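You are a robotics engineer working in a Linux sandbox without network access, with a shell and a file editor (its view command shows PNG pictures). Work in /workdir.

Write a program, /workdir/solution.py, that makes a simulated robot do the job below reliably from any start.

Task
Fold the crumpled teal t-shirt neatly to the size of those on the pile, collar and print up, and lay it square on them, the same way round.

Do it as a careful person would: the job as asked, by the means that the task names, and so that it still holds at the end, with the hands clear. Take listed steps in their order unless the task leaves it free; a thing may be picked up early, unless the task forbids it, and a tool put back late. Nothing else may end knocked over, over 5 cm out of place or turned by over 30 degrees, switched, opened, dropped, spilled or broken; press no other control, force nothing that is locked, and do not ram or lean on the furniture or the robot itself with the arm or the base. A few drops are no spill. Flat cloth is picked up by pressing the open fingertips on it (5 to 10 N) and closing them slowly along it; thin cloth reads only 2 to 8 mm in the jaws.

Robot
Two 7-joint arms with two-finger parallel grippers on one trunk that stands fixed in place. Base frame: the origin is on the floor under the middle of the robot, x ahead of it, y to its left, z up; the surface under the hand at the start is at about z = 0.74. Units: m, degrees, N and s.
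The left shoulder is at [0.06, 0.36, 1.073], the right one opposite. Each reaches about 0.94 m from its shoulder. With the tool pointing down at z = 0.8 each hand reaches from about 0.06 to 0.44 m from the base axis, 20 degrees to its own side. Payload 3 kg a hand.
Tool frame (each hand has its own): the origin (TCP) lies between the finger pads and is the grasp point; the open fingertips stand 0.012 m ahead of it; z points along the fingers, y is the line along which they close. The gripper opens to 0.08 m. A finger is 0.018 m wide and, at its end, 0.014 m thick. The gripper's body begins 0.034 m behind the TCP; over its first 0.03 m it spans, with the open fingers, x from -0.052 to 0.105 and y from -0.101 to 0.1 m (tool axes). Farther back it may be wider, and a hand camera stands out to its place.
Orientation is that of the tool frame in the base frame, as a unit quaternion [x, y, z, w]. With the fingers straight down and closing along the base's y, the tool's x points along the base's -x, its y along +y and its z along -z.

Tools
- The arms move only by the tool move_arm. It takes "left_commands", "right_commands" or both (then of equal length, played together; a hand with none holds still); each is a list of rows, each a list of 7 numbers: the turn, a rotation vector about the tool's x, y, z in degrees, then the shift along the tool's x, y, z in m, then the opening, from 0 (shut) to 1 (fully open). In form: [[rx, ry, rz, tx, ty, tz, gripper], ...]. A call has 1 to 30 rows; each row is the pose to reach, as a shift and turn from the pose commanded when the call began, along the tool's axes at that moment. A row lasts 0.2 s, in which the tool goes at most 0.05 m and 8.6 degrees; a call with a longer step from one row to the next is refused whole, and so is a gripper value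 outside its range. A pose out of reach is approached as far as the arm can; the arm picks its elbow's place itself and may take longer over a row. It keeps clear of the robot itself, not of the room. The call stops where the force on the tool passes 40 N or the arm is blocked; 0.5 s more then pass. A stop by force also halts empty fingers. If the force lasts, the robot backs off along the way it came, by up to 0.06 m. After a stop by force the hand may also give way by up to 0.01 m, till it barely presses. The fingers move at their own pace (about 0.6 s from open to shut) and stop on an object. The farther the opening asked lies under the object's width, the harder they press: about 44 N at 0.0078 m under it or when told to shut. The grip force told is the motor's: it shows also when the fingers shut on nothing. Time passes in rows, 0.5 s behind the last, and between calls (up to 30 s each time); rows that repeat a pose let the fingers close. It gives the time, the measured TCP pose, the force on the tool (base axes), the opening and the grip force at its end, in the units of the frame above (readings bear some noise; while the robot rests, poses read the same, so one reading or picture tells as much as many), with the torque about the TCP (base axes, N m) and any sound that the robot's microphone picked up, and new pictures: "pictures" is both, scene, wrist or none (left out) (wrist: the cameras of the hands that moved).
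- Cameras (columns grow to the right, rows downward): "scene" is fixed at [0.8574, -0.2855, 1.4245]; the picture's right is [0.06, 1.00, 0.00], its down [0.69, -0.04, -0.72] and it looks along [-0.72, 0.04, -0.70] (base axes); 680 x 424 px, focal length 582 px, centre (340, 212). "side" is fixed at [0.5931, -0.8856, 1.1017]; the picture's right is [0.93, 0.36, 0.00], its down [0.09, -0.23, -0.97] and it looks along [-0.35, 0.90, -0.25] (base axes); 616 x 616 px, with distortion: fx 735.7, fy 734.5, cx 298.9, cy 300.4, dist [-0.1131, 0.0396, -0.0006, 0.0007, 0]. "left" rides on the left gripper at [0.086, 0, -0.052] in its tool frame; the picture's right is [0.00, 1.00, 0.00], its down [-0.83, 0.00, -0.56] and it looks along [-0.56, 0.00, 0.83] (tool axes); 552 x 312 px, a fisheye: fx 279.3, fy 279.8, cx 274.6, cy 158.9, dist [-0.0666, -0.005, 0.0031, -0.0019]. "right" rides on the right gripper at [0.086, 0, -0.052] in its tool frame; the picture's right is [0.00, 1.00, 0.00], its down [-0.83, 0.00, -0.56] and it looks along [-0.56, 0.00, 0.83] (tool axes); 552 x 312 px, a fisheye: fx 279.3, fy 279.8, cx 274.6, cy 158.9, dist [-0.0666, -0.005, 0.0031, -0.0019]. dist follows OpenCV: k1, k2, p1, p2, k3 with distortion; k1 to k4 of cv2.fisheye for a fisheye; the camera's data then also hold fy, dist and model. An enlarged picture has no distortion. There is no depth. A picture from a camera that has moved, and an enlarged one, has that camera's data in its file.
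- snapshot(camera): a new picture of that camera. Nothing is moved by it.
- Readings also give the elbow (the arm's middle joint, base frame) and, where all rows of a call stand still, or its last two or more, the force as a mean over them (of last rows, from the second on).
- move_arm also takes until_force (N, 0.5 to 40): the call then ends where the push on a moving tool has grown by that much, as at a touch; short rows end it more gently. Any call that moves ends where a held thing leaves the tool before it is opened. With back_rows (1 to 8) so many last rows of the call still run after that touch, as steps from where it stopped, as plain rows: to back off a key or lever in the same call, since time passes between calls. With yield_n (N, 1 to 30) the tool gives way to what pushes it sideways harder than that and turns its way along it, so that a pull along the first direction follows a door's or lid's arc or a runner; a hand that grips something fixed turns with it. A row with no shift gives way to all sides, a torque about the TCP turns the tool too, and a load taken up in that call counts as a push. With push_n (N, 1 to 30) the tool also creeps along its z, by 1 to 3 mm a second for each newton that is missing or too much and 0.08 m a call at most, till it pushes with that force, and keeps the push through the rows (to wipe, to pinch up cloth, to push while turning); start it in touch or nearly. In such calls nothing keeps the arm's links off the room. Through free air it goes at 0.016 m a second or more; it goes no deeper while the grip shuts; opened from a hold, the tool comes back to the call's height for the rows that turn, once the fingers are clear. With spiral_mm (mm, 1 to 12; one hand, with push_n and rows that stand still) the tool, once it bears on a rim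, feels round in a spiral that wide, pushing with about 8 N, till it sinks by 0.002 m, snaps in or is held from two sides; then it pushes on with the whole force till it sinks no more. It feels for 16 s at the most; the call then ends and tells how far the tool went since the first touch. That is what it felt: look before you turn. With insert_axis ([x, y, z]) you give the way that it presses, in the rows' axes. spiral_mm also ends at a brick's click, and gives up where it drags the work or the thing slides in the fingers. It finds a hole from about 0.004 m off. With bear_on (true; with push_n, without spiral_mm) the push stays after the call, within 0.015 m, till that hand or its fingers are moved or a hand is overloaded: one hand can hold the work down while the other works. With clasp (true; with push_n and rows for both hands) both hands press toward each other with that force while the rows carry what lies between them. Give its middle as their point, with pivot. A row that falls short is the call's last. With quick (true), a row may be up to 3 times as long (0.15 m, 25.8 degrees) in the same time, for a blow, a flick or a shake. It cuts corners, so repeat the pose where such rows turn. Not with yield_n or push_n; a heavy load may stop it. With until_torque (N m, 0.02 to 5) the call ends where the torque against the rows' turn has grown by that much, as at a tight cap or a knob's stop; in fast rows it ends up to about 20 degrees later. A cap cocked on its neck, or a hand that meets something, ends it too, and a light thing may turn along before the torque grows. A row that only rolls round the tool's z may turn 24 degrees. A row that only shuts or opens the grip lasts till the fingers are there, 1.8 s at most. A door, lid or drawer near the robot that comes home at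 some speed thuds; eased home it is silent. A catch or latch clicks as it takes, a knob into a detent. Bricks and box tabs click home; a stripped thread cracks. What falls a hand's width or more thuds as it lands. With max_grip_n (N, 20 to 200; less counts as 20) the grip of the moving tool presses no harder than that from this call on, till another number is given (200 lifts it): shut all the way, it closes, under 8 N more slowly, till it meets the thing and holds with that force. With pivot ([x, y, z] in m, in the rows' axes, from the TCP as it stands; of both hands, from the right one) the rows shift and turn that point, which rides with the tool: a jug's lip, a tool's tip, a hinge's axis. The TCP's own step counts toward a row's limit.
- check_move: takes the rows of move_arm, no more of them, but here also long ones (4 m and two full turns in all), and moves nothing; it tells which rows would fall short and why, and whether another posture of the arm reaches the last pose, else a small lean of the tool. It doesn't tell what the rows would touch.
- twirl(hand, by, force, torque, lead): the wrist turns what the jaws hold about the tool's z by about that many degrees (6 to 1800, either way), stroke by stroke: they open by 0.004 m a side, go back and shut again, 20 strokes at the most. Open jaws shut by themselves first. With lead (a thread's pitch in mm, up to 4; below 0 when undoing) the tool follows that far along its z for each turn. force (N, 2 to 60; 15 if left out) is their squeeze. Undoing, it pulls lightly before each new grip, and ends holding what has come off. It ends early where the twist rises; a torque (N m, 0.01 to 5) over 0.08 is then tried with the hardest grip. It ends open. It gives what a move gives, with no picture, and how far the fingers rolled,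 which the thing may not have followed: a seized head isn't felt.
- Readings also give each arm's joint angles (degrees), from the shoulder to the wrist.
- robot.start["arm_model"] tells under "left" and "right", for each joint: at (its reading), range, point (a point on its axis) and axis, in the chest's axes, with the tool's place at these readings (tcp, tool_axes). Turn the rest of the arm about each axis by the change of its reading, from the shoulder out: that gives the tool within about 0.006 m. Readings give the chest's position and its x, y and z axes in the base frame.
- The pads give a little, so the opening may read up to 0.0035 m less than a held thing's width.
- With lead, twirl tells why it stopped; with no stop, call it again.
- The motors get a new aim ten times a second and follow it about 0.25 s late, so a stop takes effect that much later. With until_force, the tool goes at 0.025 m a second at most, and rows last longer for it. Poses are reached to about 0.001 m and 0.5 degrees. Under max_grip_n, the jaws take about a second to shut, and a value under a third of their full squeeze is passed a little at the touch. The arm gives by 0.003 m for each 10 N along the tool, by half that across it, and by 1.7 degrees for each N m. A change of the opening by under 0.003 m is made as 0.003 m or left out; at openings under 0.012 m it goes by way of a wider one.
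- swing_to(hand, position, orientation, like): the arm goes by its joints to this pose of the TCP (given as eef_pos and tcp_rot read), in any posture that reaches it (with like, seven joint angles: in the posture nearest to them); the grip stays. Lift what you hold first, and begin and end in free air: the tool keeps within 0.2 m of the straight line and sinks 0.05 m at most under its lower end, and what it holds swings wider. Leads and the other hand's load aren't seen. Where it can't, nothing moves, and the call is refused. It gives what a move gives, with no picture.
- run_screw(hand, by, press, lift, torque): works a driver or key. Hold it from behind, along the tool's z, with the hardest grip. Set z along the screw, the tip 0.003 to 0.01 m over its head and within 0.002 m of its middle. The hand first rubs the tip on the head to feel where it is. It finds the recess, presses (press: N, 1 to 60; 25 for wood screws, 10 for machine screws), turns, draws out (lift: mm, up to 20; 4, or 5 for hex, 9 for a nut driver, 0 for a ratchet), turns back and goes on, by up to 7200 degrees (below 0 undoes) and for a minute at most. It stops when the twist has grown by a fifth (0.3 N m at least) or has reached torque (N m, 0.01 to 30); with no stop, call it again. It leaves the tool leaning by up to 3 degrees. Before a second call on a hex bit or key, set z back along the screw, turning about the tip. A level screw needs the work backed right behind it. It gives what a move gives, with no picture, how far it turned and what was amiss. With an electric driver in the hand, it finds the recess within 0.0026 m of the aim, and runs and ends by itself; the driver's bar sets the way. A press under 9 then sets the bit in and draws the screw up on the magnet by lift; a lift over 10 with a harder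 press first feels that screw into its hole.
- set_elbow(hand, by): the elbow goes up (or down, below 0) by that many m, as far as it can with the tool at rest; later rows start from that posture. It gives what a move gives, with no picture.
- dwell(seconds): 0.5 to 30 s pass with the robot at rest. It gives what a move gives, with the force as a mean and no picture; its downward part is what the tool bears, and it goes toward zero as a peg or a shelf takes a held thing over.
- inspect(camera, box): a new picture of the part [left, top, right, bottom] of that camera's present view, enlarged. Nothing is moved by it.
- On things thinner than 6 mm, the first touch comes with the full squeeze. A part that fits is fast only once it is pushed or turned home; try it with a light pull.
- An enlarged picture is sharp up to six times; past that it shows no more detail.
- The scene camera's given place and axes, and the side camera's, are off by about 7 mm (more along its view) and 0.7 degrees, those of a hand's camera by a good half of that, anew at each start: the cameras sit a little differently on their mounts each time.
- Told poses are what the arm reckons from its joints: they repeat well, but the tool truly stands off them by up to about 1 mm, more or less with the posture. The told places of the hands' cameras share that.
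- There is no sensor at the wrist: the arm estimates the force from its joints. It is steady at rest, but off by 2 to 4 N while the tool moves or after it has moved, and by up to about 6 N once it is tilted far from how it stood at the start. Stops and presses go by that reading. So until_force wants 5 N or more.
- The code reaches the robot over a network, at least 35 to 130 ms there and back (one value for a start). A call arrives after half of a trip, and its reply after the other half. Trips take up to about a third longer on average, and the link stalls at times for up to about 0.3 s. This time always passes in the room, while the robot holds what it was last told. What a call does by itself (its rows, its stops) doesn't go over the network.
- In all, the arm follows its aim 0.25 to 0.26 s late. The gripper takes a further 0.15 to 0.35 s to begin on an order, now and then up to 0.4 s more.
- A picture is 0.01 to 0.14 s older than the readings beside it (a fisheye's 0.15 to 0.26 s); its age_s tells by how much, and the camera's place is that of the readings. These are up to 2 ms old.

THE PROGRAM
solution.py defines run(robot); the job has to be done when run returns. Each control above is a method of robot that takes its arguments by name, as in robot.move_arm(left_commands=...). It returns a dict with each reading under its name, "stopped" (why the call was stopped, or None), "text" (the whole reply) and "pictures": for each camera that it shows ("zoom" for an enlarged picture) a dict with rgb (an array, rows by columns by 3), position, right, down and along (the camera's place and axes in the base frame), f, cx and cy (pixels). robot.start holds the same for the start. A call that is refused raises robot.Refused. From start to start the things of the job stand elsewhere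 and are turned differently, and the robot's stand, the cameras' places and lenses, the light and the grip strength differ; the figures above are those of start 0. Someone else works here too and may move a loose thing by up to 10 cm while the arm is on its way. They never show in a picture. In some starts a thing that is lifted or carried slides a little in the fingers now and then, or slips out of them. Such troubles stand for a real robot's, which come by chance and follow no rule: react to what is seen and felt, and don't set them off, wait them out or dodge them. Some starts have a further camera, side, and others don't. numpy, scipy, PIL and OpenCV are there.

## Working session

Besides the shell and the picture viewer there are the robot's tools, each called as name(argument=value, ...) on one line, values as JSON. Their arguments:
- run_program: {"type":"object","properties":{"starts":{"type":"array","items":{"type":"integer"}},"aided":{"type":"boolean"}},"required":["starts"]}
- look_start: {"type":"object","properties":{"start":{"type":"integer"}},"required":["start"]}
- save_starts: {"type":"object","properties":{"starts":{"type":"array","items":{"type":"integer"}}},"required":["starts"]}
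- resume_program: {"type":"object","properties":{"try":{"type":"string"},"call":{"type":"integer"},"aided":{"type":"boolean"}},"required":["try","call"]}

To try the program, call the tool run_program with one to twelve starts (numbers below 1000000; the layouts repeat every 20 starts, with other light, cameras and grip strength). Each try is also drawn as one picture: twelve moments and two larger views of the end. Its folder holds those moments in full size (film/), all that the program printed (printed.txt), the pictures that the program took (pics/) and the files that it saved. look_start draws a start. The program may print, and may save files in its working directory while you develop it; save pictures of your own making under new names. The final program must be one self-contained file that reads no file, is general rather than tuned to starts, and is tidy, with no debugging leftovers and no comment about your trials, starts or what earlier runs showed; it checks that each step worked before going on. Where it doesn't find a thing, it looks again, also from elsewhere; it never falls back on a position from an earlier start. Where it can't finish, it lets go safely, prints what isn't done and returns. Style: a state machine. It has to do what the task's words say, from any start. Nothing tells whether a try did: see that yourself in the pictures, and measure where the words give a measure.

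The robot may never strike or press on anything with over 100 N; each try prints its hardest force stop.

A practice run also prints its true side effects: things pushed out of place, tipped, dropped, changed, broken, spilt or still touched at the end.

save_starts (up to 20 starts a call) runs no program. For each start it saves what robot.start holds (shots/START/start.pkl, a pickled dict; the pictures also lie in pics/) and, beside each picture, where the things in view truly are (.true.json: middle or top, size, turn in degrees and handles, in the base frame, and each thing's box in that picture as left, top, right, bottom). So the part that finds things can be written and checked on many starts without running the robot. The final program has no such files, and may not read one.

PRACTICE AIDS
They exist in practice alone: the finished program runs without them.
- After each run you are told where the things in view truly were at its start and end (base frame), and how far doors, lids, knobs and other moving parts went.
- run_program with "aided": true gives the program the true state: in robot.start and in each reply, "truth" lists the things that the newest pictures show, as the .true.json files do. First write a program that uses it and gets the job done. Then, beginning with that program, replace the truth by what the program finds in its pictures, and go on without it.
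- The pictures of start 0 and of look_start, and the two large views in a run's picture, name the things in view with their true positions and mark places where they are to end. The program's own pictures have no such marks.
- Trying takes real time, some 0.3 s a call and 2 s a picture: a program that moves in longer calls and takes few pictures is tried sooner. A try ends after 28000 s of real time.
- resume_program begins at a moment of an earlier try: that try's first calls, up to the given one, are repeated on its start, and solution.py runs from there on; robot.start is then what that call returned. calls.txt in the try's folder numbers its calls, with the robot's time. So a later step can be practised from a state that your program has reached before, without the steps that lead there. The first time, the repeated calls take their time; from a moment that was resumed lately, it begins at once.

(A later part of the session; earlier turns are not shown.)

```bash
cd /workdir; cat src/p1.py
```

```text
"""Fold the crumpled t-shirt like those on the pile and lay it on them.

The job is a state machine (class Job). Every state looks down at the table with the right
hand's camera, checks what the step before it achieved, does one step and names the next state.
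Places are in the base frame, in metres; angles are in degrees unless they come from numpy.
"""
import time, pickle, traceback, json  #D
from itertools import takewhile

import cv2
import numpy as np
from scipy import ndimage, optimize
from scipy.interpolate import CubicHermiteSpline
from scipy.spatial.transform import Rotation as Rot

LOG = open("log.txt", "w")  #D
def log(*a): print(*[np.round(v, 3).tolist() if isinstance(v, (np.ndarray, float)) else v for v in a], file=LOG, flush=True)  #D

TABLE = 0.74
HANDS = ("left", "right")
SIDE = {"left": 1, "right": -1}
SHOULDER = {"left": np.array([0.06, 0.36, 1.073]), "right": np.array([0.06, -0.36, 1.073])}
LEFT_PARK = (0.32, 0.42, 1.12)
ASIDE = {"left": np.array([0, 0.10]), "right": np.zeros(2)}     # where swings begin and end, from a hand's work
TOUCH = TABLE + 0.015           # height of the TCP when the fingertips press on flat cloth
HOVER = TABLE + 0.17
HELD = 0.0008                   # jaws that read less than this are empty


class Setback(Exception):
    """A step did not work out; the job lets go, looks again and plans anew."""


class OutOfSight(Setback):
    """The shirt is nowhere on the table."""


class Missed(Setback):
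    """A pinch took nothing or too little; the cloth lies much as before."""


# ---------------------------------------------------------------- geometry

def unit(v):
    return np.asarray(v, float) / (np.linalg.norm(v) + 1e-12)


def heading(v):
    return np.degrees(np.arctan2(v[1], v[0]))


def direction(angle):
    return np.array([np.cos(np.radians(angle)), np.sin(np.radians(angle))])


def wrap(angle, period=360):
    return (angle + period / 2) % period - period / 2


def turned(points, angle):
    c, s = direction(angle)
    return np.asarray(points, float) @ np.array([[c, s], [-s, c]])


def at(xy, z):
    return np.array([xy[0], xy[1], z], float)


def tool(yaw, pitch=0.0, roll=0.0):
    """Fingers down. At yaw 0 they close along y, with the camera on the robot's side;
    pitch leans them away from the camera, roll along the line on which they close."""
    angles = np.stack(np.broadcast_arrays(yaw, -np.asarray(pitch), roll), -1)
    return Rot.from_euler("ZYX", angles, degrees=True) * Rot.from_quat([0, 1, 0, 0])


def fingertip_depth(rot, opening):
    """How far the lowest corner of the open fingertips is below the TCP."""
    down = rot.inv().apply([0, 0, -1])
    return abs(down) @ (0.009, 0.04 * opening + 0.007, 0.012)


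def azimuth(hand, p):
    return heading(np.asarray(p)[:2] - SHOULDER[hand][:2])


def overreach(hand, p, rot):
    """How far the wrist would be outside its comfortable distance from the shoulder."""
    z = rot.apply([0, 0, 1])
    d = np.asarray(p) - 0.207 * z - SHOULDER[hand]
    along = np.sum(d * z, -1)
    across = np.linalg.norm(d - along[..., None] * z, axis=-1)
    distance = np.hypot(across - 0.088, along)
    return np.maximum(np.maximum(0.26 - distance, distance - 0.685), 0)


def leaning(hand, p, yaw, pitch=0.0, roll=0.0, max_pitch=17, max_roll=6):
    """The tool's orientation at this yaw, as near to this pitch and roll as lets it reach p."""
    pitches, rolls = np.meshgrid(np.arange(-30, max_pitch + 0.1), np.linspace(-max_roll, max_roll, 25))
    pitches, rolls = pitches.ravel(), rolls.ravel()
    options = tool(yaw, pitches, rolls)
    cost = 3000 * overreach(hand, p, options) + np.hypot(pitches - pitch, 1.3 * (rolls - roll))
    return options[int(np.argmin(cost))]


def reachable(hand, xy, yaw):
    p = at(xy, TOUCH)
    return overreach(hand, p, leaning(hand, p, yaw)) < 0.015


def elbow_room(hand, xy, other):
    """How far out an elbow has to be for the forearm to pass the other hand on its way to xy."""
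    behind, beside = turned(np.subtract(xy, other), -azimuth(hand, xy))
    return np.interp(SIDE[hand] * beside, (0.07, 0.22), (78, 0)) if behind > 0.1 else 0.0


def pair_angle(points):
    """The turn of the line between the hands: 0 with the left hand on the left, 90 with it nearer."""
    return wrap(heading(points["left"][:2] - points["right"][:2]) - 90)


def pair_yaw(hand, angle):
    """The yaw at which the fingers close across the line between the hands, with the cameras outward."""
    return angle - SIDE[hand] * 90


def pair_ways(poses):
    """Waypoints of both hands for poses (x, y, z, pair angle, span) of the line between them."""
    ways = {h: [] for h in HANDS}
    for x, y, z, angle, span in poses:
        for h in HANDS:
            p = at((x, y) + turned([0, SIDE[h] * span / 2], angle), z)
            lean = np.interp(z - TABLE, (0.02, 0.15), (14, 40))
            ways[h].append((p, leaning(h, p, pair_yaw(h, angle), max_pitch=max(17, lean), max_roll=lean)))
    return ways


def tilted(rot, towards, angle):
    """The orientation with the fingers leaning by that angle more towards a level direction."""
    return Rot.from_rotvec(np.radians(angle) * np.array([towards[1], -towards[0], 0])) * rot


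# ---------------------------------------------------------------- the arms

class Arms:
    """Moves the hands through waypoints given in the base frame."""

    def __init__(self, robot):
        self.robot = robot
        self.reading = robot.start
        self.pos, self.rot, self.grip = {}, {}, {}
        self.n = 0  #D
        for hand in HANDS:
            self.read_pose(hand)
            self.grip[hand] = min(1.0, self.width(hand) / 0.08)
            if self.reading[hand + "_grasp_force"] > 5: self.grip[hand] = 0.0  #D

    def read_pose(self, hand):
        self.pos[hand] = np.array(self.reading[hand + "_eef_pos"], float)
        self.rot[hand] = Rot.from_quat(self.reading[hand + "_tcp_rot"])

    def width(self, hand):
        return self.reading[hand + "_width"]

    def force(self, hand):
        return np.array(self.reading[hand + "_force"], float)

    def call(self, name, **arguments):
        t0 = time.time()  #D
        try:
            reply = getattr(self.robot, name)(**arguments)
        except self.robot.Refused as refusal:
            self.n += 1  #D
            raise Setback(f"{name} was refused: {refusal}") from None
        if "right_eef_pos" in reply:
            self.reading = reply
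        self.n += 1; L = self.reading  #D
        log(f"   [{self.n}] {name} {time.time()-t0:.0f}s t={L['time_s']} {reply.get('stopped') or ''}", *[f"{h[0]}:{np.round(L[h+'_eef_pos'],3).tolist()} F{np.round(L[h+'_force']).astype(int).tolist()} w{L[h+'_width']*1000:.1f}" for h in HANDS if h + "_commands" in arguments or arguments.get("hand") == h])  #D
        for th in reply.get("truth", []) or []:  #D
            if "neck" in th and reply.get("pictures"): log("truth", json.dumps({k: th[k] for k in ("own_corners", "neck", "top_z", "corners", "centre")}))  #D
            if th["name"] == "folded t-shirt" and reply.get("pictures"): log("truthpile", th["centre"], th["size"], th["yaw"])  #D
        return reply

    def rows(self, ways, step, turn):
        """Cuts waypoints (position, orientation, opening; None or left out: unchanged) into rows.
        Both hands pass their k-th waypoints together."""
        now = {h: (self.pos[h], self.rot[h], self.grip[h]) for h in ways}
        rows = {h: [] for h in ways}
        for k in range(max(map(len, ways.values()))):
            goal, count = {}, 1
            for h, way in ways.items():
                given = (tuple(way[k] if k < len(way) else ()) + (None,) * 3)[:3]
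                p, r, g = goal[h] = tuple(old if new is None else new for old, new in zip(now[h], given))
                angle = np.degrees((now[h][1].inv() * r).magnitude())
                count = max(count, int(np.ceil(max(np.linalg.norm(np.subtract(p, now[h][0])) / step, angle / turn))))
            for h in ways:
                (p0, r0, g0), (p, r, g) = now[h], goal[h]
                twist = (r0.inv() * r).as_rotvec()
                for f in np.arange(1, count + 1) / count:
                    rows[h].append((p0 + f * np.subtract(p, p0), r0 * Rot.from_rotvec(f * twist), g0 + f * (g - g0)))
                now[h] = rows[h][-1]
        return rows

    def move(self, ways, step=0.045, turn=8.0, **options):
        """Runs the waypoints; tells whether the hands got to their end.
        A call ends at a row that the arms only come near to; a few such rows are passed over."""
        shortfalls = 0
        while True:
            rows = self.rows(ways, step, turn)
            commands, gaps = {}, []
            for h in ways:
                back = self.rot[h].inv()
                commands[h + "_commands"] = [
                    [*(back * r).as_rotvec(degrees=True).tolist(), *back.apply(p - self.pos[h]).tolist(),
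                     float(np.clip(g, 0, 1))] for p, r, g in rows[h][:30]]
            reply = self.call("move_arm", **commands, **options)
            for h in ways:
                self.read_pose(h)
                gaps.append([np.linalg.norm(p - self.pos[h]) + 0.1 * (r.inv() * self.rot[h]).magnitude()
                             for p, r, _ in rows[h][:30]])
            gaps = np.max(gaps, 0)
            arrived = gaps[-1] < 0.016 and not reply["stopped"]
            last = len(gaps) - 1 if arrived else int(np.argmin(gaps))
            for h in ways:
                self.grip[h] = rows[h][last][2]
                if arrived:
                    self.pos[h], self.rot[h] = rows[h][last][:2]
                else: log("off", h, last, len(gaps), gaps[last], self.pos[h], reply[h + "_joint angles"], " ".join(l for l in reply["text"].split("\n") if not l.startswith(("left_", "right_", "time_s", "chest")))[:300])  #D
            ways = {h: rows[h][last + 1:] for h in ways}
            shortfalls += not arrived
            if not any(ways.values()) or reply["stopped"] or gaps[last] > 0.04 or shortfalls > 6:
                return arrived

    def carry(self, ways, **options):
        """Like move, for hands that must keep hold of something."""
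        arrived = self.move(ways, **options)
        if any(self.width(h) < HELD for h in ways):
            raise Setback("it slipped out of the fingers")
        if not arrived:
            raise Setback("a hand did not get through")

    def set_opening(self, hands, opening, **options):
        self.move({h: [(None, None, opening)] for h in hands}, **options)

    def swing(self, hand, p, rot, elbow_out=0.0):
        """Goes by the joints to a pose in free air, with the elbow above the arm or out to its side."""
        side = -SIDE[hand]
        az = azimuth(hand, p)
        wrist = (side * (az - heading(rot.apply([0, 1, 0])) + 90) + 225) % 360 - 225
        like = [side * az - elbow_out, 0.55 * elbow_out, 1.2 * elbow_out, 115, -0.7 * elbow_out, 62,
                wrist + 0.6 * elbow_out]
        self.call("swing_to", hand=hand, position=[float(v) for v in p], orientation=rot.as_quat().tolist(),
                  like=[float(v) for v in like])
        self.read_pose(hand)
        if np.linalg.norm(self.pos[hand] - p) > 0.02:
            raise Setback("the arm did not get to its place")

    def rise(self):
        """Lifts the hands off their work and away from each other."""
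        busy = [h for h in HANDS if self.pos[h][2] < HOVER - 0.02 or h == "left" and self.pos[h][1] < 0.1]
        if busy:
            self.move({h: [(at(self.pos[h][:2] + ASIDE[h], max(HOVER, self.pos[h][2])),)] for h in busy})

    def park_left(self):
        self.rise()
        if np.linalg.norm(self.pos["left"] - LEFT_PARK) > 0.03:
            self.swing("left", np.array(LEFT_PARK), tool(-30))

    def pinch(self, picks, opening, surface=TABLE, press=5, least=HELD):
        """Presses the open fingertips on the cloth, never as low as the surface under it, and closes them.
        picks: hand -> (xy, orientation)."""
        for hand in sorted(picks, reverse=True):
            xy, rot = picks[hand]
            self.swing(hand, at(xy + ASIDE[hand], HOVER), rot, max(elbow_room(hand, xy, p) for p, _ in picks.values()))
        floor = {h: surface + 0.0015 + fingertip_depth(rot, opening) for h, (_, rot) in picks.items()}
        gap = dict.fromkeys(picks, 0.03)

        def go_down(**options):
            return self.move({h: [(at(xy, floor[h] + gap[h]), rot, opening)] for h, (xy, rot) in picks.items()},
                             **options)

        if not go_down(step=0.035):
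            raise Setback("a hand did not get down to the cloth")
        free = {h: self.force(h)[2] for h in picks}
        for sink in (0.02, 0.006, 0.002, 0.002, 0.002, 0.002):
            push = {h: self.force(h)[2] - free[h] for h in picks}
            going = [h for h in picks if push[h] < press and gap[h] > 0]
            if not going:
                break
            for h in going:
                gap[h] = max(0, gap[h] - (sink if push[h] < press - 2 or sink > 0.01 else min(sink, 0.002)))
            go_down(step=0.01)
        if not self.move({h: [(None, None, 0.0)] for h in picks}):
            self.move({h: [(at(xy, floor[h] + gap[h] + 0.002), rot), (None, None, 0.0)]
                       for h, (xy, rot) in picks.items()})
        if any(self.width(h) < least for h in picks):
            raise Missed("the fingers took too little")

    def let_go(self):
        """Lowers whatever the hands hold to the table and opens them."""
        holding = [h for h in HANDS if self.grip[h] < 0.2 and self.width(h) >= HELD]
        high = [h for h in holding if self.pos[h][2] > TABLE + 0.14]
        if high:
            self.move({h: [(at(np.clip(self.pos[h][:2] + (0.1, 0), (0.45, -0.40), (0.62, -0.05)), TABLE + 0.08),)]
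                       for h in high} if len(holding) == 1 else
                      {h: [(at(self.pos[h][:2] + (np.clip(0.55 - self.pos["right"][0], 0, 0.2), 0), TABLE + 0.08),)]
                       for h in holding})
        self.set_opening(HANDS, 0.7, max_grip_n=200)
```

```bash
cd /workdir; cat src/p9.py | head -420
```

```text
# ---------------------------------------------------------------- the job

CENTRE_Y = -0.185               # the shirt is spread along this line
HEM_X = 0.355                   # with its hem here
WORK = np.array([0.50, CENTRE_Y])
LOW = TOUCH + 0.008
STREAK_END = np.array([0.62, -0.42])
SWAP_END = np.array([0.505, 0.0])
DRAG = 0.08                     # the first fold draws the shirt this far towards the left arm
MAX_STEPS, MAX_STALLS = 170, 12
ALL_LAYERS = 0.0036             # jaws that read less than this don't hold both halves of the folded shirt
TOW_ARM = 0.145                 # a towed packet turns about a point this far behind the hand


def along_centre(*steps):
    return [(x, CENTRE_Y, z, 0) for x, z in steps]


# How both hands lay the shirt down: x, y, z and pair angle of the line between them.
# The sleeves only come to lie spread on a lay that turns the shirt over, so the hem's way first
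# brushes it along the table in the other direction.
LAYS = {
    "tips": along_centre((0.36, 1.15), (0.35, 1.05), (0.69, LOW)),
    "shoulders": along_centre((0.34, 1.18), (0.32, 1.12), (0.715, 0.79), (0.735, LOW)),
    "hem": along_centre((0.36, 1.22), (0.34, 1.17), (0.60, 0.93), (0.74, 1.22), (0.80, 1.17),
                        (HEM_X + 0.05, 0.795), (HEM_X + 0.018, LOW)),
    "swap": [(0.52, -0.24, 1.21, 35), (0.51, -0.29, 1.05, 45), (0.505, -0.13, 0.88, 70),
             (0.505, -0.04, 0.79, 92), (*SWAP_END - (0, 0.015), LOW, 92)],
}


def tip(mask, point, inset=0.016):
    """A place to pinch near the point of a tip, and the heading of that tip."""
    out = unit(point - GRID[mask & (np.linalg.norm(GRID - point, axis=-1) < 0.05)].mean(0))
    return point - inset * out, heading(out)


def mirrored(point, side):
    return np.multiply(point, (1, side))


def on_table(xy):
    return xy[0] > 0.30 and xy[1] < 0.075


def can_streak(xy):
    return on_table(xy) and 0.27 < np.linalg.norm(xy - SHOULDER["right"][:2]) < 0.79


def can_pinch(points):
    angle = pair_angle(points)
    return -105 < angle < 75 and all(
        on_table(points[h]) and reachable(h, points[h], pair_yaw(h, angle)) for h in HANDS)


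def find_piles(view):
    """The pieces of cloth that look like a folded shirt with its print up, from right to left."""
    rgb, _, pieces = view.cloth(PILE_TOP)
    packets = [Packet(piece, print_on(rgb, piece)) for piece in pieces]
    return sorted((p for p in packets if p.print_up and p.fill > 0.85 and 0.14 < p.size.min() < p.size.max() < 0.3),
                  key=lambda packet: packet.centre[1])


def tow_track(hand, start, goal, end):
    """Places and headings of a hand that tows a packet like a trailer, from one heading to another."""
    pivot, track = hand - TOW_ARM * direction(start), []
    angle = wrap(start - 20) + 20
    while angle > -80:
        pivot, angle = pivot + 0.005 * direction(angle - 3), angle - 6
        track.append((pivot, angle))
    straight = goal - (TOW_ARM + 0.13) * direction(end)
    chord = np.linalg.norm(straight - pivot)
    curve = CubicHermiteSpline([0, 1], [pivot, straight], [chord * direction(angle), chord * direction(end)])
    track += [(curve(t), heading(curve(t, 1))) for t in np.linspace(0, 1, 25)[1:]]
    track += [(straight + s * direction(end), end) for s in np.linspace(0, 0.13, 9)[1:]]
    return np.array([p + TOW_ARM * direction(a) for p, a in track]), [a for _, a in track]


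class Job:
    def __init__(self, robot):
        self.arms = Arms(robot)
        self.mount, self.threshold = np.zeros(6), 0.6
        self.pile = self.size = None            # the pile's top shirt, and the length and width to fold to
        self.tub_path = self.tub_at = None      # places and turns of the tub's wall from home to parked
        self.packet = None                      # the folded shirt on the table
        self.shape = self.plan = None           # the shirt as last seen, and what to pinch next
        self.history = ["start"]                # what has been done with the shirt
        self.misses = 0                         # pinches in a row that took nothing
        self.stalls = 0                         # setbacks since a step last worked
        self.after_recovery = None
        self.rejects = 0                        # folds that were undone for not being neat
        self.undone = {"shirt": "the shirt does not lie neatly folded on the pile"}

    # -------- looking

    def picture(self, xy, z, yaw=None, box=WIDE):
        arms = self.arms
        arms.park_left()
        rot = tool(azimuth("right", xy) + 165 if yaw is None else yaw, -28)
        arms.swing("right", at(xy, z) - rot.apply([0.086, 0, -0.052]), rot)
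        arms.call("dwell", seconds=0.5)
        return Picture(arms.call("inspect", camera="right", box=box)["pictures"]["zoom"], arms.rot["right"])

    def view(self, xy, z, yaw=None, box=WIDE):
        return View(self.picture(xy, z, yaw, box), self.mount, self.threshold)

    def see_shirt(self, z=TABLE + 0.006, y=CENTRE_Y):
        """The shirt on the table and the print on it, looked for from several places if need be."""
        ignore = inside_box(self.pile.centre, self.pile.angle, 0.29, 0.25)
        for xy, box in (((0.48, y), NARROW), ((0.45, -0.35), WIDE), ((0.42, -0.05), WIDE)):
            rgb, seen, pieces = self.view(xy, 1.37, 180, box).cloth(z, ignore)
            if pieces and (box is WIDE or area(grown(pieces[0], 0.004) & ~seen) < 0.0001):
                return pieces[0], print_on(rgb, pieces[0])
        raise OutOfSight("the shirt is not in sight on the table")

    def see_packet(self, xy, angle, z):
        """The folded cloth near xy, with its top at about z, seen from above each of its sides."""
        views, masks, whites = [], [], []
        for side in (1, -1):
            place = xy + 0.08 * side * direction(angle + 90)
            views.append(self.view(place - (0.02, 0), 1.27, azimuth("right", xy) + 165, NARROW))
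            rgb, _, pieces = views[-1].cloth(z - 0.01)
            if not pieces:
                raise Setback("no folded shirt is in sight")
            masks.append(min(pieces, key=lambda piece: np.linalg.norm(GRID[piece].mean(0) - xy)))
            whites.append(print_on(rgb, masks[-1]))
        if area(masks[0] & masks[1]) < 0.008:
            raise Setback("two views of the folded shirt disagree")
        packet = Packet(masks[0] & masks[1], whites[0] | whites[1])
        packet.measure_height(views, np.arange(z - 0.05, z + 0.05, 0.002))
        return packet

    def see_tub(self):
        for xy in (self.tub_at, (0.58, -0.08), (0.68, -0.30), (0.75, -0.58)):
            tub = self.view(np.minimum(np.subtract(xy, (0.03, 0)), (0.76, 0.1)), 1.24).tub()
            if tub:
                return tub
        raise Setback("the tub is not in sight")

    def allowed(self, tolerance):
        """A tolerance, eased a little with every fold that had to be undone."""
        return tolerance * min(1.35, 1 + 0.12 * self.rejects)

    def require(self, neat, what):
        if not neat:
            self.rejects += 1
            raise Setback(f"{what} is not neat")

    # -------- states: finding the things and making room

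    def survey(self):
        """Learns the camera's mount and the cloth's colour, and finds the pile and the tub."""
        pictures = [self.picture((0.55, -0.40), 1.38), self.picture((0.50, -0.45), 1.24, 0),
                    self.picture((0.56, -0.08), 1.30)]
        self.threshold = teal_threshold(*pictures[0].from_above(TABLE, np.zeros(6)))
        self.mount = calibrate(pictures)
        views = [View(picture, self.mount, self.threshold) for picture in pictures]
        piles = find_piles(views[0]) or find_piles(self.view((0.45, -0.70), 1.35))
        if not piles:
            raise Setback("the pile is not in sight")
        self.pile = self.see_packet(piles[0].centre, piles[0].angle, PILE_TOP)
        self.size = self.pile.size + (0.006, 0.003)
        log("pile0", self.pile)  #D
        tub = views[2].tub() or views[0].tub()
        if not tub:
            return self.assess
        self.tub_at = tub[0]
        return self.park_tub

    def slide_tub(self, tub, path):
        """Slides the tub by a wall along the rest of a path. Tells whether it stood at the end already."""
        arms = self.arms
        self.tub_at, seen_angle, _, width = tub
        angles = [angle + wrap(seen_angle - angle, 180) for _, angle in path]
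        walls = [self.tub_at + turned([0, 0.004 - width / 2], angle) for angle in angles]
        k = int(np.argmin([np.linalg.norm(wall - xy) for wall, (xy, _) in zip(walls, path)]))
        if np.linalg.norm(walls[k] - path[-1][0]) < 0.025 and abs(angles[k] - path[-1][1]) < 12:
            return True
        grip = at(walls[k], TUB_RIM - 0.017)
        arms.swing("right", at(grip, HOVER), leaning("right", grip, angles[k]))
        arms.move({"right": [(at(grip, TUB_RIM + 0.03), None, 0.8)]})
        if not arms.move({"right": [(grip,)]}, until_force=8):
            raise Setback("the fingers did not get over the tub's wall")
        arms.set_opening(["right"], 0.0, max_grip_n=40)
        if arms.width("right") < HELD:
            raise Setback("the fingers missed the tub's wall")
        self.undone["tub"] = "the tub is not back in its place"
        arms.carry({"right": [(at(xy, TUB_RIM - 0.016), tool(angle)) for xy, angle in path[k + 1:] or path[-1:]]},
                   step=0.03, turn=6)
        arms.set_opening(["right"], 0.6, max_grip_n=200)
        self.tub_at = path[-1][0] + turned([0, width / 2], path[-1][1])
        return False

    def park_tub(self):
        """Slides the tub to the far side of the pile, so that there is room to spread the shirt."""
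        tub = centre, angle, _, width = self.see_tub()
        log("tub", *tub)  #D
        if "tub" not in self.undone:
            wall, x = centre + turned([0, 0.004 - width / 2], angle), max(0.775, self.pile.centre[0] + 0.21)
            self.tub_path = [(wall, angle), ((0.765, min(wall[1] - 0.03, -0.16)), -20), ((0.785, -0.30), -60),
                             ((x, -0.45), -85), ((x, -0.62), -90)]
        return self.assess if self.slide_tub(tub, self.tub_path) else self.park_tub

    def return_tub(self):
        if "tub" in self.undone and not self.slide_tub(self.see_tub(), self.tub_path[::-1]):
            return self.return_tub
        self.undone.pop("tub", None)
        self.arms.rise()
        return None

    # -------- states: spreading the shirt

    def assess(self):
        """Chooses the next step that brings the shirt nearer to lying flat, back up, collar away."""
        try:
            mask, white = self.see_shirt()
        except OutOfSight:
            return self.check_pile
        edge = outline(mask)
        log("assess", area(mask) / PATTERN_AREA)  #D
        if self.history[-1] == "swap":
            if self.plan_lay(Shape([*SWAP_END - (0, MIDDLE[0]), -90, 1, 1]), edge, 1):
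                return self.lay
        elif area(mask) > 0.55 * PATTERN_AREA:
            shape = fit_shape(mask)
            left = shape.wearers_left(white)
            log("shape", shape.values, shape.match, left)  #D
            if shape.flat and left == 1 and self.ready_to_fold(shape, edge):
                self.shape, self.plan = shape, edge
                return self.fold_left
            if shape.match > 0.885 and self.plan_lay(shape, edge, left):
                return self.lay
        if self.history[-1] == "streak" and self.plan_tips(edge):
            return self.lay
        edge = edge[[can_streak(p) for p in edge]]
        if not len(edge):
            raise Setback("the shirt is out of reach")
        away_from = {"streak": STREAK_END, "tips": (2.0, CENTRE_Y)}.get(self.history[-1], GRID[mask].mean(0))
        point = edge[np.argmax(np.linalg.norm(edge - away_from, axis=1))]
        self.plan = (*tip(mask, point, 0.016 + self.deeper()), TABLE)
        return self.streak

    def deeper(self):
        """How much farther in to pinch after pinches that took nothing."""
        return 0.006 * min(self.misses, 3)

    def ready_to_fold(self, shape, edge):
        tips = [shape.corner(edge, mirrored(SLEEVE_TIP, s), (0.2, s), 0)[0] for s in (1, -1)]
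        log("ready", shape.place((0, 0)), np.linalg.norm(tips[0] - tips[1]))  #D
        lays = len(list(takewhile(lambda step: step in ("hem", "shoulders"), self.history[:-5:-1])))
        return (lays > 0 and abs(shape.angle) < 7 and np.all(abs(shape.place((0, 0)) - (HEM_X, CENTRE_Y)) < 0.03)
                and shape.match > 0.955 - 0.014 * lays and np.linalg.norm(tips[0] - tips[1]) > 0.46 - 0.027 * lays)

    def plan_tips(self, edge):
        """Finds the two ends of a shirt that is drawn out to its full length."""
        a, b = sorted(diameter(edge), key=lambda p: -p[1])
        log("ends", a, b, np.linalg.norm(a - b))  #D
        inward = (0.016 + self.deeper()) * unit(b - a)
        points = {"left": a + inward, "right": b - inward}
        self.plan = "tips", points, np.linalg.norm(points["left"] - points["right"]) + 0.01
        return np.linalg.norm(a - b) > 0.44 and can_pinch(points)

    def plan_lay(self, shape, edge, left):
        """Finds a pair of corners that lie free and within reach. The back comes up with the collar away only
        if the left hand gets the wearer's left side; where it can't, the hem is put down for a swap of hands."""
        for kind, corner in (("hem", HEM_CORNER), ("shoulders", SHOULDER_SEAM)):
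            sides = {side: mirrored(corner, side) for side in (1, -1)}
            if self.history[-2:] == [kind, kind] or not all(shape.single(p, 0.02) for p in sides.values()):
                continue
            if kind == "hem":
                rims = {s: shape.corner(edge, point, (-1, s), 0)[0] for s, point in sides.items()}
                inset = np.array([0.006 + self.deeper(), -0.014])
            else:
                rims = {s: nearest(edge, shape.place(point)) for s, point in sides.items()}
                inset = np.array([-0.008 - self.deeper(), -0.004])
            places = {s: rims[s] + shape.place(p + mirrored(inset, s)) - shape.place(p) for s, p in sides.items()}
            span = 2 * (corner[1] + inset[1])
            span = np.clip(np.linalg.norm(places[1] - places[-1]), span - 0.02, span + 0.015) + 0.004
            for side in (left or 1, -(left or 1)):
                points = {"left": places[side], "right": places[-side]}
                if can_pinch(points):
                    self.plan = "swap" if kind == "hem" and left == -side else kind, points, span
                    return True
        return False

    def streak(self):
        """Lets the shirt hang from one tip and draws it out along the table."""
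        arms = self.arms
        xy, out, surface = self.plan
        log("streak", xy, out)  #D
        yaw = azimuth("right", xy) + 45 + wrap(out - azimuth("right", xy) - 45, 180)
        arms.pinch({"right": (xy, leaning("right", at(xy, TOUCH), yaw))}, 0.6, surface)
        hang = np.array([0.36, 0.07, 1.29])
        clear = 1.22 if np.linalg.norm(xy - self.pile.centre) < 0.3 else 0
        arms.carry({"right": [(at(xy, max(clear, TABLE + 0.12)),),
                              (at((xy + hang[:2]) / 2, max(clear, 1.10)), tool(90)), (hang, tool(118))]})
        arms.carry({"right": [(at(STREAK_END, TOUCH + 0.012),)]})
        arms.set_opening(["right"], 0.6)
        self.history.append("streak")
        return self.assess

    def lay(self):
        """Lets the shirt hang from both hands and draws it over the table as they come down."""
        arms = self.arms
        kind, points, span = self.plan
        log("lay", kind, points["left"], points["right"], span)  #D
        angle = pair_angle(points)
        middle, apart = (points["left"] + points["right"]) / 2, np.linalg.norm(points["left"] - points["right"])
        arms.pinch({h: (points[h], leaning(h, at(points[h], TOUCH), pair_yaw(h, angle))) for h in HANDS},
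                   0.5 if kind == "shoulders" else 0.55)
        path = np.array([(*pose, span) for pose in LAYS[kind]])
        lifted = (*middle, TABLE + 0.1, angle, min(apart, span))
        arms.carry(pair_ways(np.linspace(lifted, path[0], 5)))
        for leg in np.split(path[1:], np.flatnonzero(path[1:, 2] > 1.2) + 1):
            arms.call("dwell", seconds=0.5)
            arms.carry(pair_ways(leg))
        arms.set_opening(HANDS, 0.35)
        ahead = unit(path[-1, :2] - path[-2, :2])
        arms.move({h: [(arms.pos[h] + at(0.022 * ahead, 0.002),), (arms.pos[h] + at(0.03 * ahead, 0.05),)]
                   for h in HANDS})
        self.history.append(kind)
        return self.assess

    # -------- states: folding

    def fold_side(self, shape, edge, side, line, drag, rise):
        """Turns the left (1) or right (-1) side over a line that far from the middle, by its hem and sleeve.
        The open fingers then stroke the flap's edge flat."""
        arms = self.arms
        out = side * direction(shape.angle + 90)
        points = {"left": shape.corner(edge, mirrored(HEM_CORNER, side), (-1, side), 0.02)[0] + 0.008 * out,
                  "right": shape.corner(edge, mirrored(SLEEVE_TIP, side), (0.2, side), 0.016)[0]}
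        points = {h: xy - self.deeper() * out for h, xy in points.items()}
        log("fold", side, points["left"], points["right"], line)  #D
        yaws = {"left": shape.angle, "right": shape.angle + 180}
        arms.pinch({h: (points[h], leaning(h, at(points[h], TOUCH), yaws[h])) for h in HANDS}, 0.5)
        ways, strokes = {h: [] for h in HANDS}, {}
        for h, stroke, lift in (("left", 0.02, 0.004), ("right", 0.04, -0.002)):
            radius = (points[h] - shape.centre) @ out - line - 0.017
            for f in np.linspace(0, 1, 13):
                p = at(points[h] + out * (drag - radius * (1 - np.cos(np.pi * f))),
                       TOUCH + 0.004 + f * rise + 0.75 * radius * np.sin(np.pi * f))
                ways[h].append((p, tilted(leaning(h, p, yaws[h]), out, 15 * f)))
            strokes[h] = [(p + at(-s * out, z),) for s, z in ((0.008, lift), (stroke, lift), (stroke + 0.015, 0.05))]
        arms.carry(ways, step=0.03)
        arms.set_opening(HANDS, 0.35)
        arms.move(strokes)
        self.history.append("fold")

    def fold_left(self):
        self.fold_side(self.shape, self.plan, 1, self.size[1] / 2, DRAG, 0.009)
        return self.fold_right

    def fold_right(self):
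        mask, _ = self.see_shirt(y=CENTRE_Y + DRAG)
        left = self.shape.angle + 90
        shape = refine_shape(mask, [*self.shape.centre + DRAG * direction(left), *self.shape.values[2:],
                                    left, self.size[1] / 2])
        log("shape", shape.values, shape.match)  #D
        error = shape.values[6] - self.size[1] / 2
        self.require(shape.match > 0.91 and abs(error) < self.allowed(0.018)
                     and abs(wrap(shape.values[5] - shape.angle - 90)) < self.allowed(6), "the first side")
        self.fold_side(shape, outline(mask), -1, self.size[1] / 2 - error / 2, 0.0, 0.016)
        return self.fold_half

    def fold_half(self):
        """Lifts the strip by its shoulders, which draws the hem to a known place, and lays them on the hem."""
        arms = self.arms
        mask, _ = self.see_shirt(TABLE + 0.01, CENTRE_Y + DRAG)
        centre, axis, length, width = box_around(mask)
        log("strip", centre, axis, length, width, area(mask) / (length * width))  #D
        self.require(abs(width - self.size[1]) < self.allowed(0.018) and length > 0.40 and abs(axis) < 15
                     and area(mask) > 0.88 * length * width, "the strip")
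        local = turned(outline(mask) - centre, -axis)
        points = {}
        for h in HANDS:
            across = SIDE[h] * (width / 2 - 0.018)
            shoulder = local[abs(local[:, 1] - across) < 0.004, 0].max()
            points[h] = centre + turned([shoulder - 0.010 - self.deeper(), across], axis)
        log("half", points["left"], points["right"])  #D
        arms.pinch({h: (xy, leaning(h, at(xy, TOUCH), pair_yaw(h, axis), 14)) for h, xy in points.items()}, 0.55)
        lift = 0.775 - points["left"][0]
        end = lift + 0.142 - 2 * (self.size[0] - self.deeper())

        def way(*steps):
            return {h: [(at(xy + ahead * direction(axis), z), tilted(tool(pair_yaw(h, axis), 14), direction(axis), tilt))
                        for ahead, z, tilt in steps] for h, xy in points.items()}

        arms.carry(way((0.3 * lift, 0.84, 14), (lift, 0.94, 20)))
        arms.carry(way((lift - 0.09, 0.93, 20), (end + 0.125, 0.87, 20), (end + 0.04, 0.815, 20), (end, 0.785, 20)),
                   step=0.03)
        arms.set_opening(HANDS, 0.35)
        arms.move(way((end - 0.027, 0.79, 20), (end - 0.052, 0.86, 10)))
        self.history.append("fold")
        return self.check_packet

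    # -------- states: onto the pile

    def check_packet(self):
        """Looks at the pile once more, and at the folded shirt."""
        pile = self.see_packet(self.pile.centre, self.pile.angle, PILE_TOP)
        if pile.print_up and np.all(abs(pile.size - self.pile.size) < 0.015):
            self.pile = pile
        rough = Packet(*self.see_shirt(TABLE + 0.018, CENTRE_Y + DRAG))
        packet = self.packet = self.see_packet(rough.centre, rough.angle, TABLE + 0.033)
        log("pile", self.pile); log("packet", packet)  #D
        self.require(packet.print_up, "the folded shirt")
        if P.get("accept") or (packet.fill > 0.88 and packet.bulge < self.allowed(0.009)
                and np.all(abs(packet.size - self.size) < self.allowed(0.015))
                and abs(packet.local(packet.print_at)[1]) < self.allowed(0.015)):
            if P.get("air"): return self.air  #D
            return self.tow
        return self.undo(packet.print_at, packet.angle, TABLE)

    def air(self):  #D
        arms, pile, packet = self.arms, self.pile, self.packet  #D
        L = packet.size[0] / 2; inset = P.get("inset", 0.012)  #D
        xy = packet.centre - (L - inset) * direction(packet.angle); yaw = wrap(packet.angle - 90)  #D
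        log("tow", xy, yaw)  #D
```

```bash
cd /workdir; sed -n 420,540p src/p9.py; cat src/p8.py
```

```text
        log("tow", xy, yaw)  #D
        arms.pinch({"right": (xy, tool(yaw, 0, 6))}, 0.55, press=7)  #D
        d = direction(packet.angle); e = direction(pile.angle); y2 = pile.angle - 90  #D
        arms.carry({"right": [(at(xy + 0.04 * d, 0.86), tool(yaw, 0, 6)), (at(xy + 0.15 * d, 0.98), tool(yaw)), (at(xy + 0.16 * d, 1.05),),  #D
                              (at(pile.centre + 0.13 * e + (0, 0.1), 1.05), tool((yaw + y2) / 2 - 60)), (at(pile.centre + 0.13 * e, 1.05), tool(y2))]}, step=0.03)  #D
        arms.call("dwell", seconds=1.0); arms.call("snapshot", camera="right")  #D
        arms.carry({"right": [(at(pile.centre + s * e, PILE_TOP + z), tool(y2, 0, r)) for s, z, r in  #D
                              ((0.12, 0.215, 0), (0.06, 0.18, 8), (-0.03, 0.115, 20), (-L + 0.03, 0.065, 20), (-L + inset + 0.004, 0.04, 20))]}, step=0.02)  #D
        arms.set_opening(["right"], 0.6)  #D
        self.history.append("tow")  #D
        return self.check_pile  #D

    def tow(self):
        """Tows the folded shirt by one side across the table and up onto the pile."""
        arms, pile, packet = self.arms, self.pile, self.packet
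        hold = np.array([P.get("px", -0.06), P.get("inset", 0.012) + self.deeper() - packet.size[1] / 2])
        pull = heading(hold - (-0.013, 0))
        xy, end = packet.centre + turned(hold, packet.angle), wrap(pile.angle + pull + 90) - 90
        log("tow", xy, pull, end)  #D
        arms.pinch({"right": (xy, tool(packet.angle, 0, 6))}, P.get("open", 0.55), press=7, least=P.get("least", HELD))
        goal = pile.centre + turned(hold, pile.angle) - P.get("slack", 0.004) * direction(end)
        places, headings = tow_track(xy, packet.angle + pull, goal - 0.01 * direction(end), end)
        gone = np.cumsum(np.linalg.norm(np.diff(places, axis=0, prepend=[xy]), axis=1))
        heights = np.interp(gone[-1] - gone, (0, 0.06, 0.235, 0.32, 0.42, 0.5),
                            (PILE_TOP + 0.077, PILE_TOP + 0.087, PILE_TOP + 0.08, 0.82, 0.79, 0.778))
        rolls = np.interp(gone, (0, 0.2), (6, 20))
        poses = [*zip(np.c_[places, heights], headings, rolls), (at(goal, PILE_TOP + 0.04), end, rolls[-1])]
        arms.carry({"right": [(p, leaning("right", p, a - pull, roll=roll, max_roll=20)) for p, a, roll in poses]},
                   step=0.03)
        arms.set_opening(["right"], 0.6)
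        self.history.append("tow")
        return self.check_pile

    def check_pile(self):
        """Accepts the shirt on the pile, or takes it off to begin anew."""
        pile = self.pile
        heap = self.see_packet(pile.centre, pile.angle, PILE_TOP + 0.03)
        log("placed", heap)  #D
        closeups(self)  #D
        beyond = abs(pile.local(heap.edge)).max(0) - pile.size / 2
        off = pile.local(heap.print_at) - pile.local(pile.print_at)
        log("beyond", beyond, off)  #D
        if P.get("accept") or (heap.print_up and np.all(beyond < self.allowed(0.019)) and heap.bulge < self.allowed(0.011)
                               and np.all(abs(off - (0.012, 0)) < self.allowed(0.016))):
            del self.undone["shirt"]
            return self.return_tub
        return self.undo(heap.print_at, pile.angle, PILE_TOP + 0.003)

    def undo(self, print_at, angle, surface):
        """Plans to shake out a shirt that is not neat, by its collar."""
        self.rejects += 1
        self.plan = print_at + 0.085 * direction(angle), angle, surface
        return self.streak

    # -------- the machine

    def recover(self):
        self.arms.let_go()
        return self.after_recovery

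    def note_setback(self, state, setback):
        """Chooses the state to go on with once the hands have let go."""
        self.stalls += 1
        self.misses += isinstance(setback, Missed)
        again = isinstance(setback, Missed) and self.misses < 4
        if state in (self.survey, self.park_tub, self.return_tub):
            self.after_recovery = state
        elif again and state in (self.fold_right, self.fold_half):
            self.after_recovery = state
        elif again and state == self.tow:
            self.after_recovery = self.check_packet
        elif state != self.recover:
            self.after_recovery = self.assess
            if not again:
                self.history.append("setback")

    def run_from(self, state, steps):
        """Runs states till one names no next, or till there is no more headway. Tells whether it came to an end."""
        self.stalls = 0
        for _ in range(steps):
            log("==", state.__name__); remember(self, state)  #D
            if STOP(self, state.__name__): raise SystemExit  #D
            done = len(self.history)
            try:
                state = state()
                if len(self.history) > done:
                    self.misses = self.stalls = 0
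            except Setback as setback:
                log("SETBACK", str(setback))  #D
                self.note_setback(state, setback)
                state = self.recover
                if P.get('halt'): raise SystemExit  #D
            if state is None or self.stalls > MAX_STALLS:
                break
        return state is None

    def run(self):
        if not self.run_from(resume(self) or self.survey, MAX_STEPS):
            self.after_recovery = self.return_tub
            self.run_from(self.recover, MAX_STALLS)
        print("Not done: " + "; ".join(self.undone.values()) + "." if self.undone else "Done.")


def run(robot):
    try:  #D
        Job(robot).run()
    except SystemExit: pass  #D
    except Exception:  #D
        log(traceback.format_exc()); print("CRASH", traceback.format_exc()[-200:])  #D
import base64  #D
def _plain(v): return ("obj", type(v).__name__, v.__dict__) if type(v).__name__ in ("Shape", "Packet") else v  #D
def remember(job, state): pickle.dump((job.arms.n, state.__name__, {k: _plain(v) for k, v in job.__dict__.items() if k not in ("arms", "after_recovery")}), open("states.pkl", "ab"))  #D
def resume(job):  #D
    key = f"{job.arms.reading['time_s']:.1f}"  #D
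    if key not in RESUME: return None  #D
    job.arms.n, name, values = pickle.loads(base64.b64decode(RESUME[key]))  #D
    for k, v in values.items():  #D
        if isinstance(v, tuple) and len(v) == 3 and isinstance(v[0], str) and v[0] == "obj":  #D
            o = object.__new__(globals()[v[1]]); o.__dict__.update(v[2]); v = o  #D
        setattr(job, k, v)  #D
    log("mount", job.mount[:3] * 1000, np.degrees(job.mount[3:]))  #D
    return getattr(job, name)  #D
RESUME = {}; STOP = lambda job, name: False  #D
P = {}  #D
def closeups(job):  #D
    c = job.pile.centre; ims = []  #D
    for off, z, yaw, pitch in (((0.0, 0.33), 0.93, 90 + 180, 28), ((0.30, 0.0), 0.93, 180, 36)):  #D
        try:  #D
            rot = tool(yaw, pitch - 14) if yaw == 180 else tool(-90, pitch)  #D
            job.arms.swing("right", at(c + off, z + 0.03) - rot.apply([0.086, 0, -0.052]), rot); job.arms.call("dwell", seconds=0.5)  #D
            job.arms.call("inspect", camera="right", box=[176, 60, 376, 260])  #D
        except Setback as s: log("closeup failed", str(s))  #D
```

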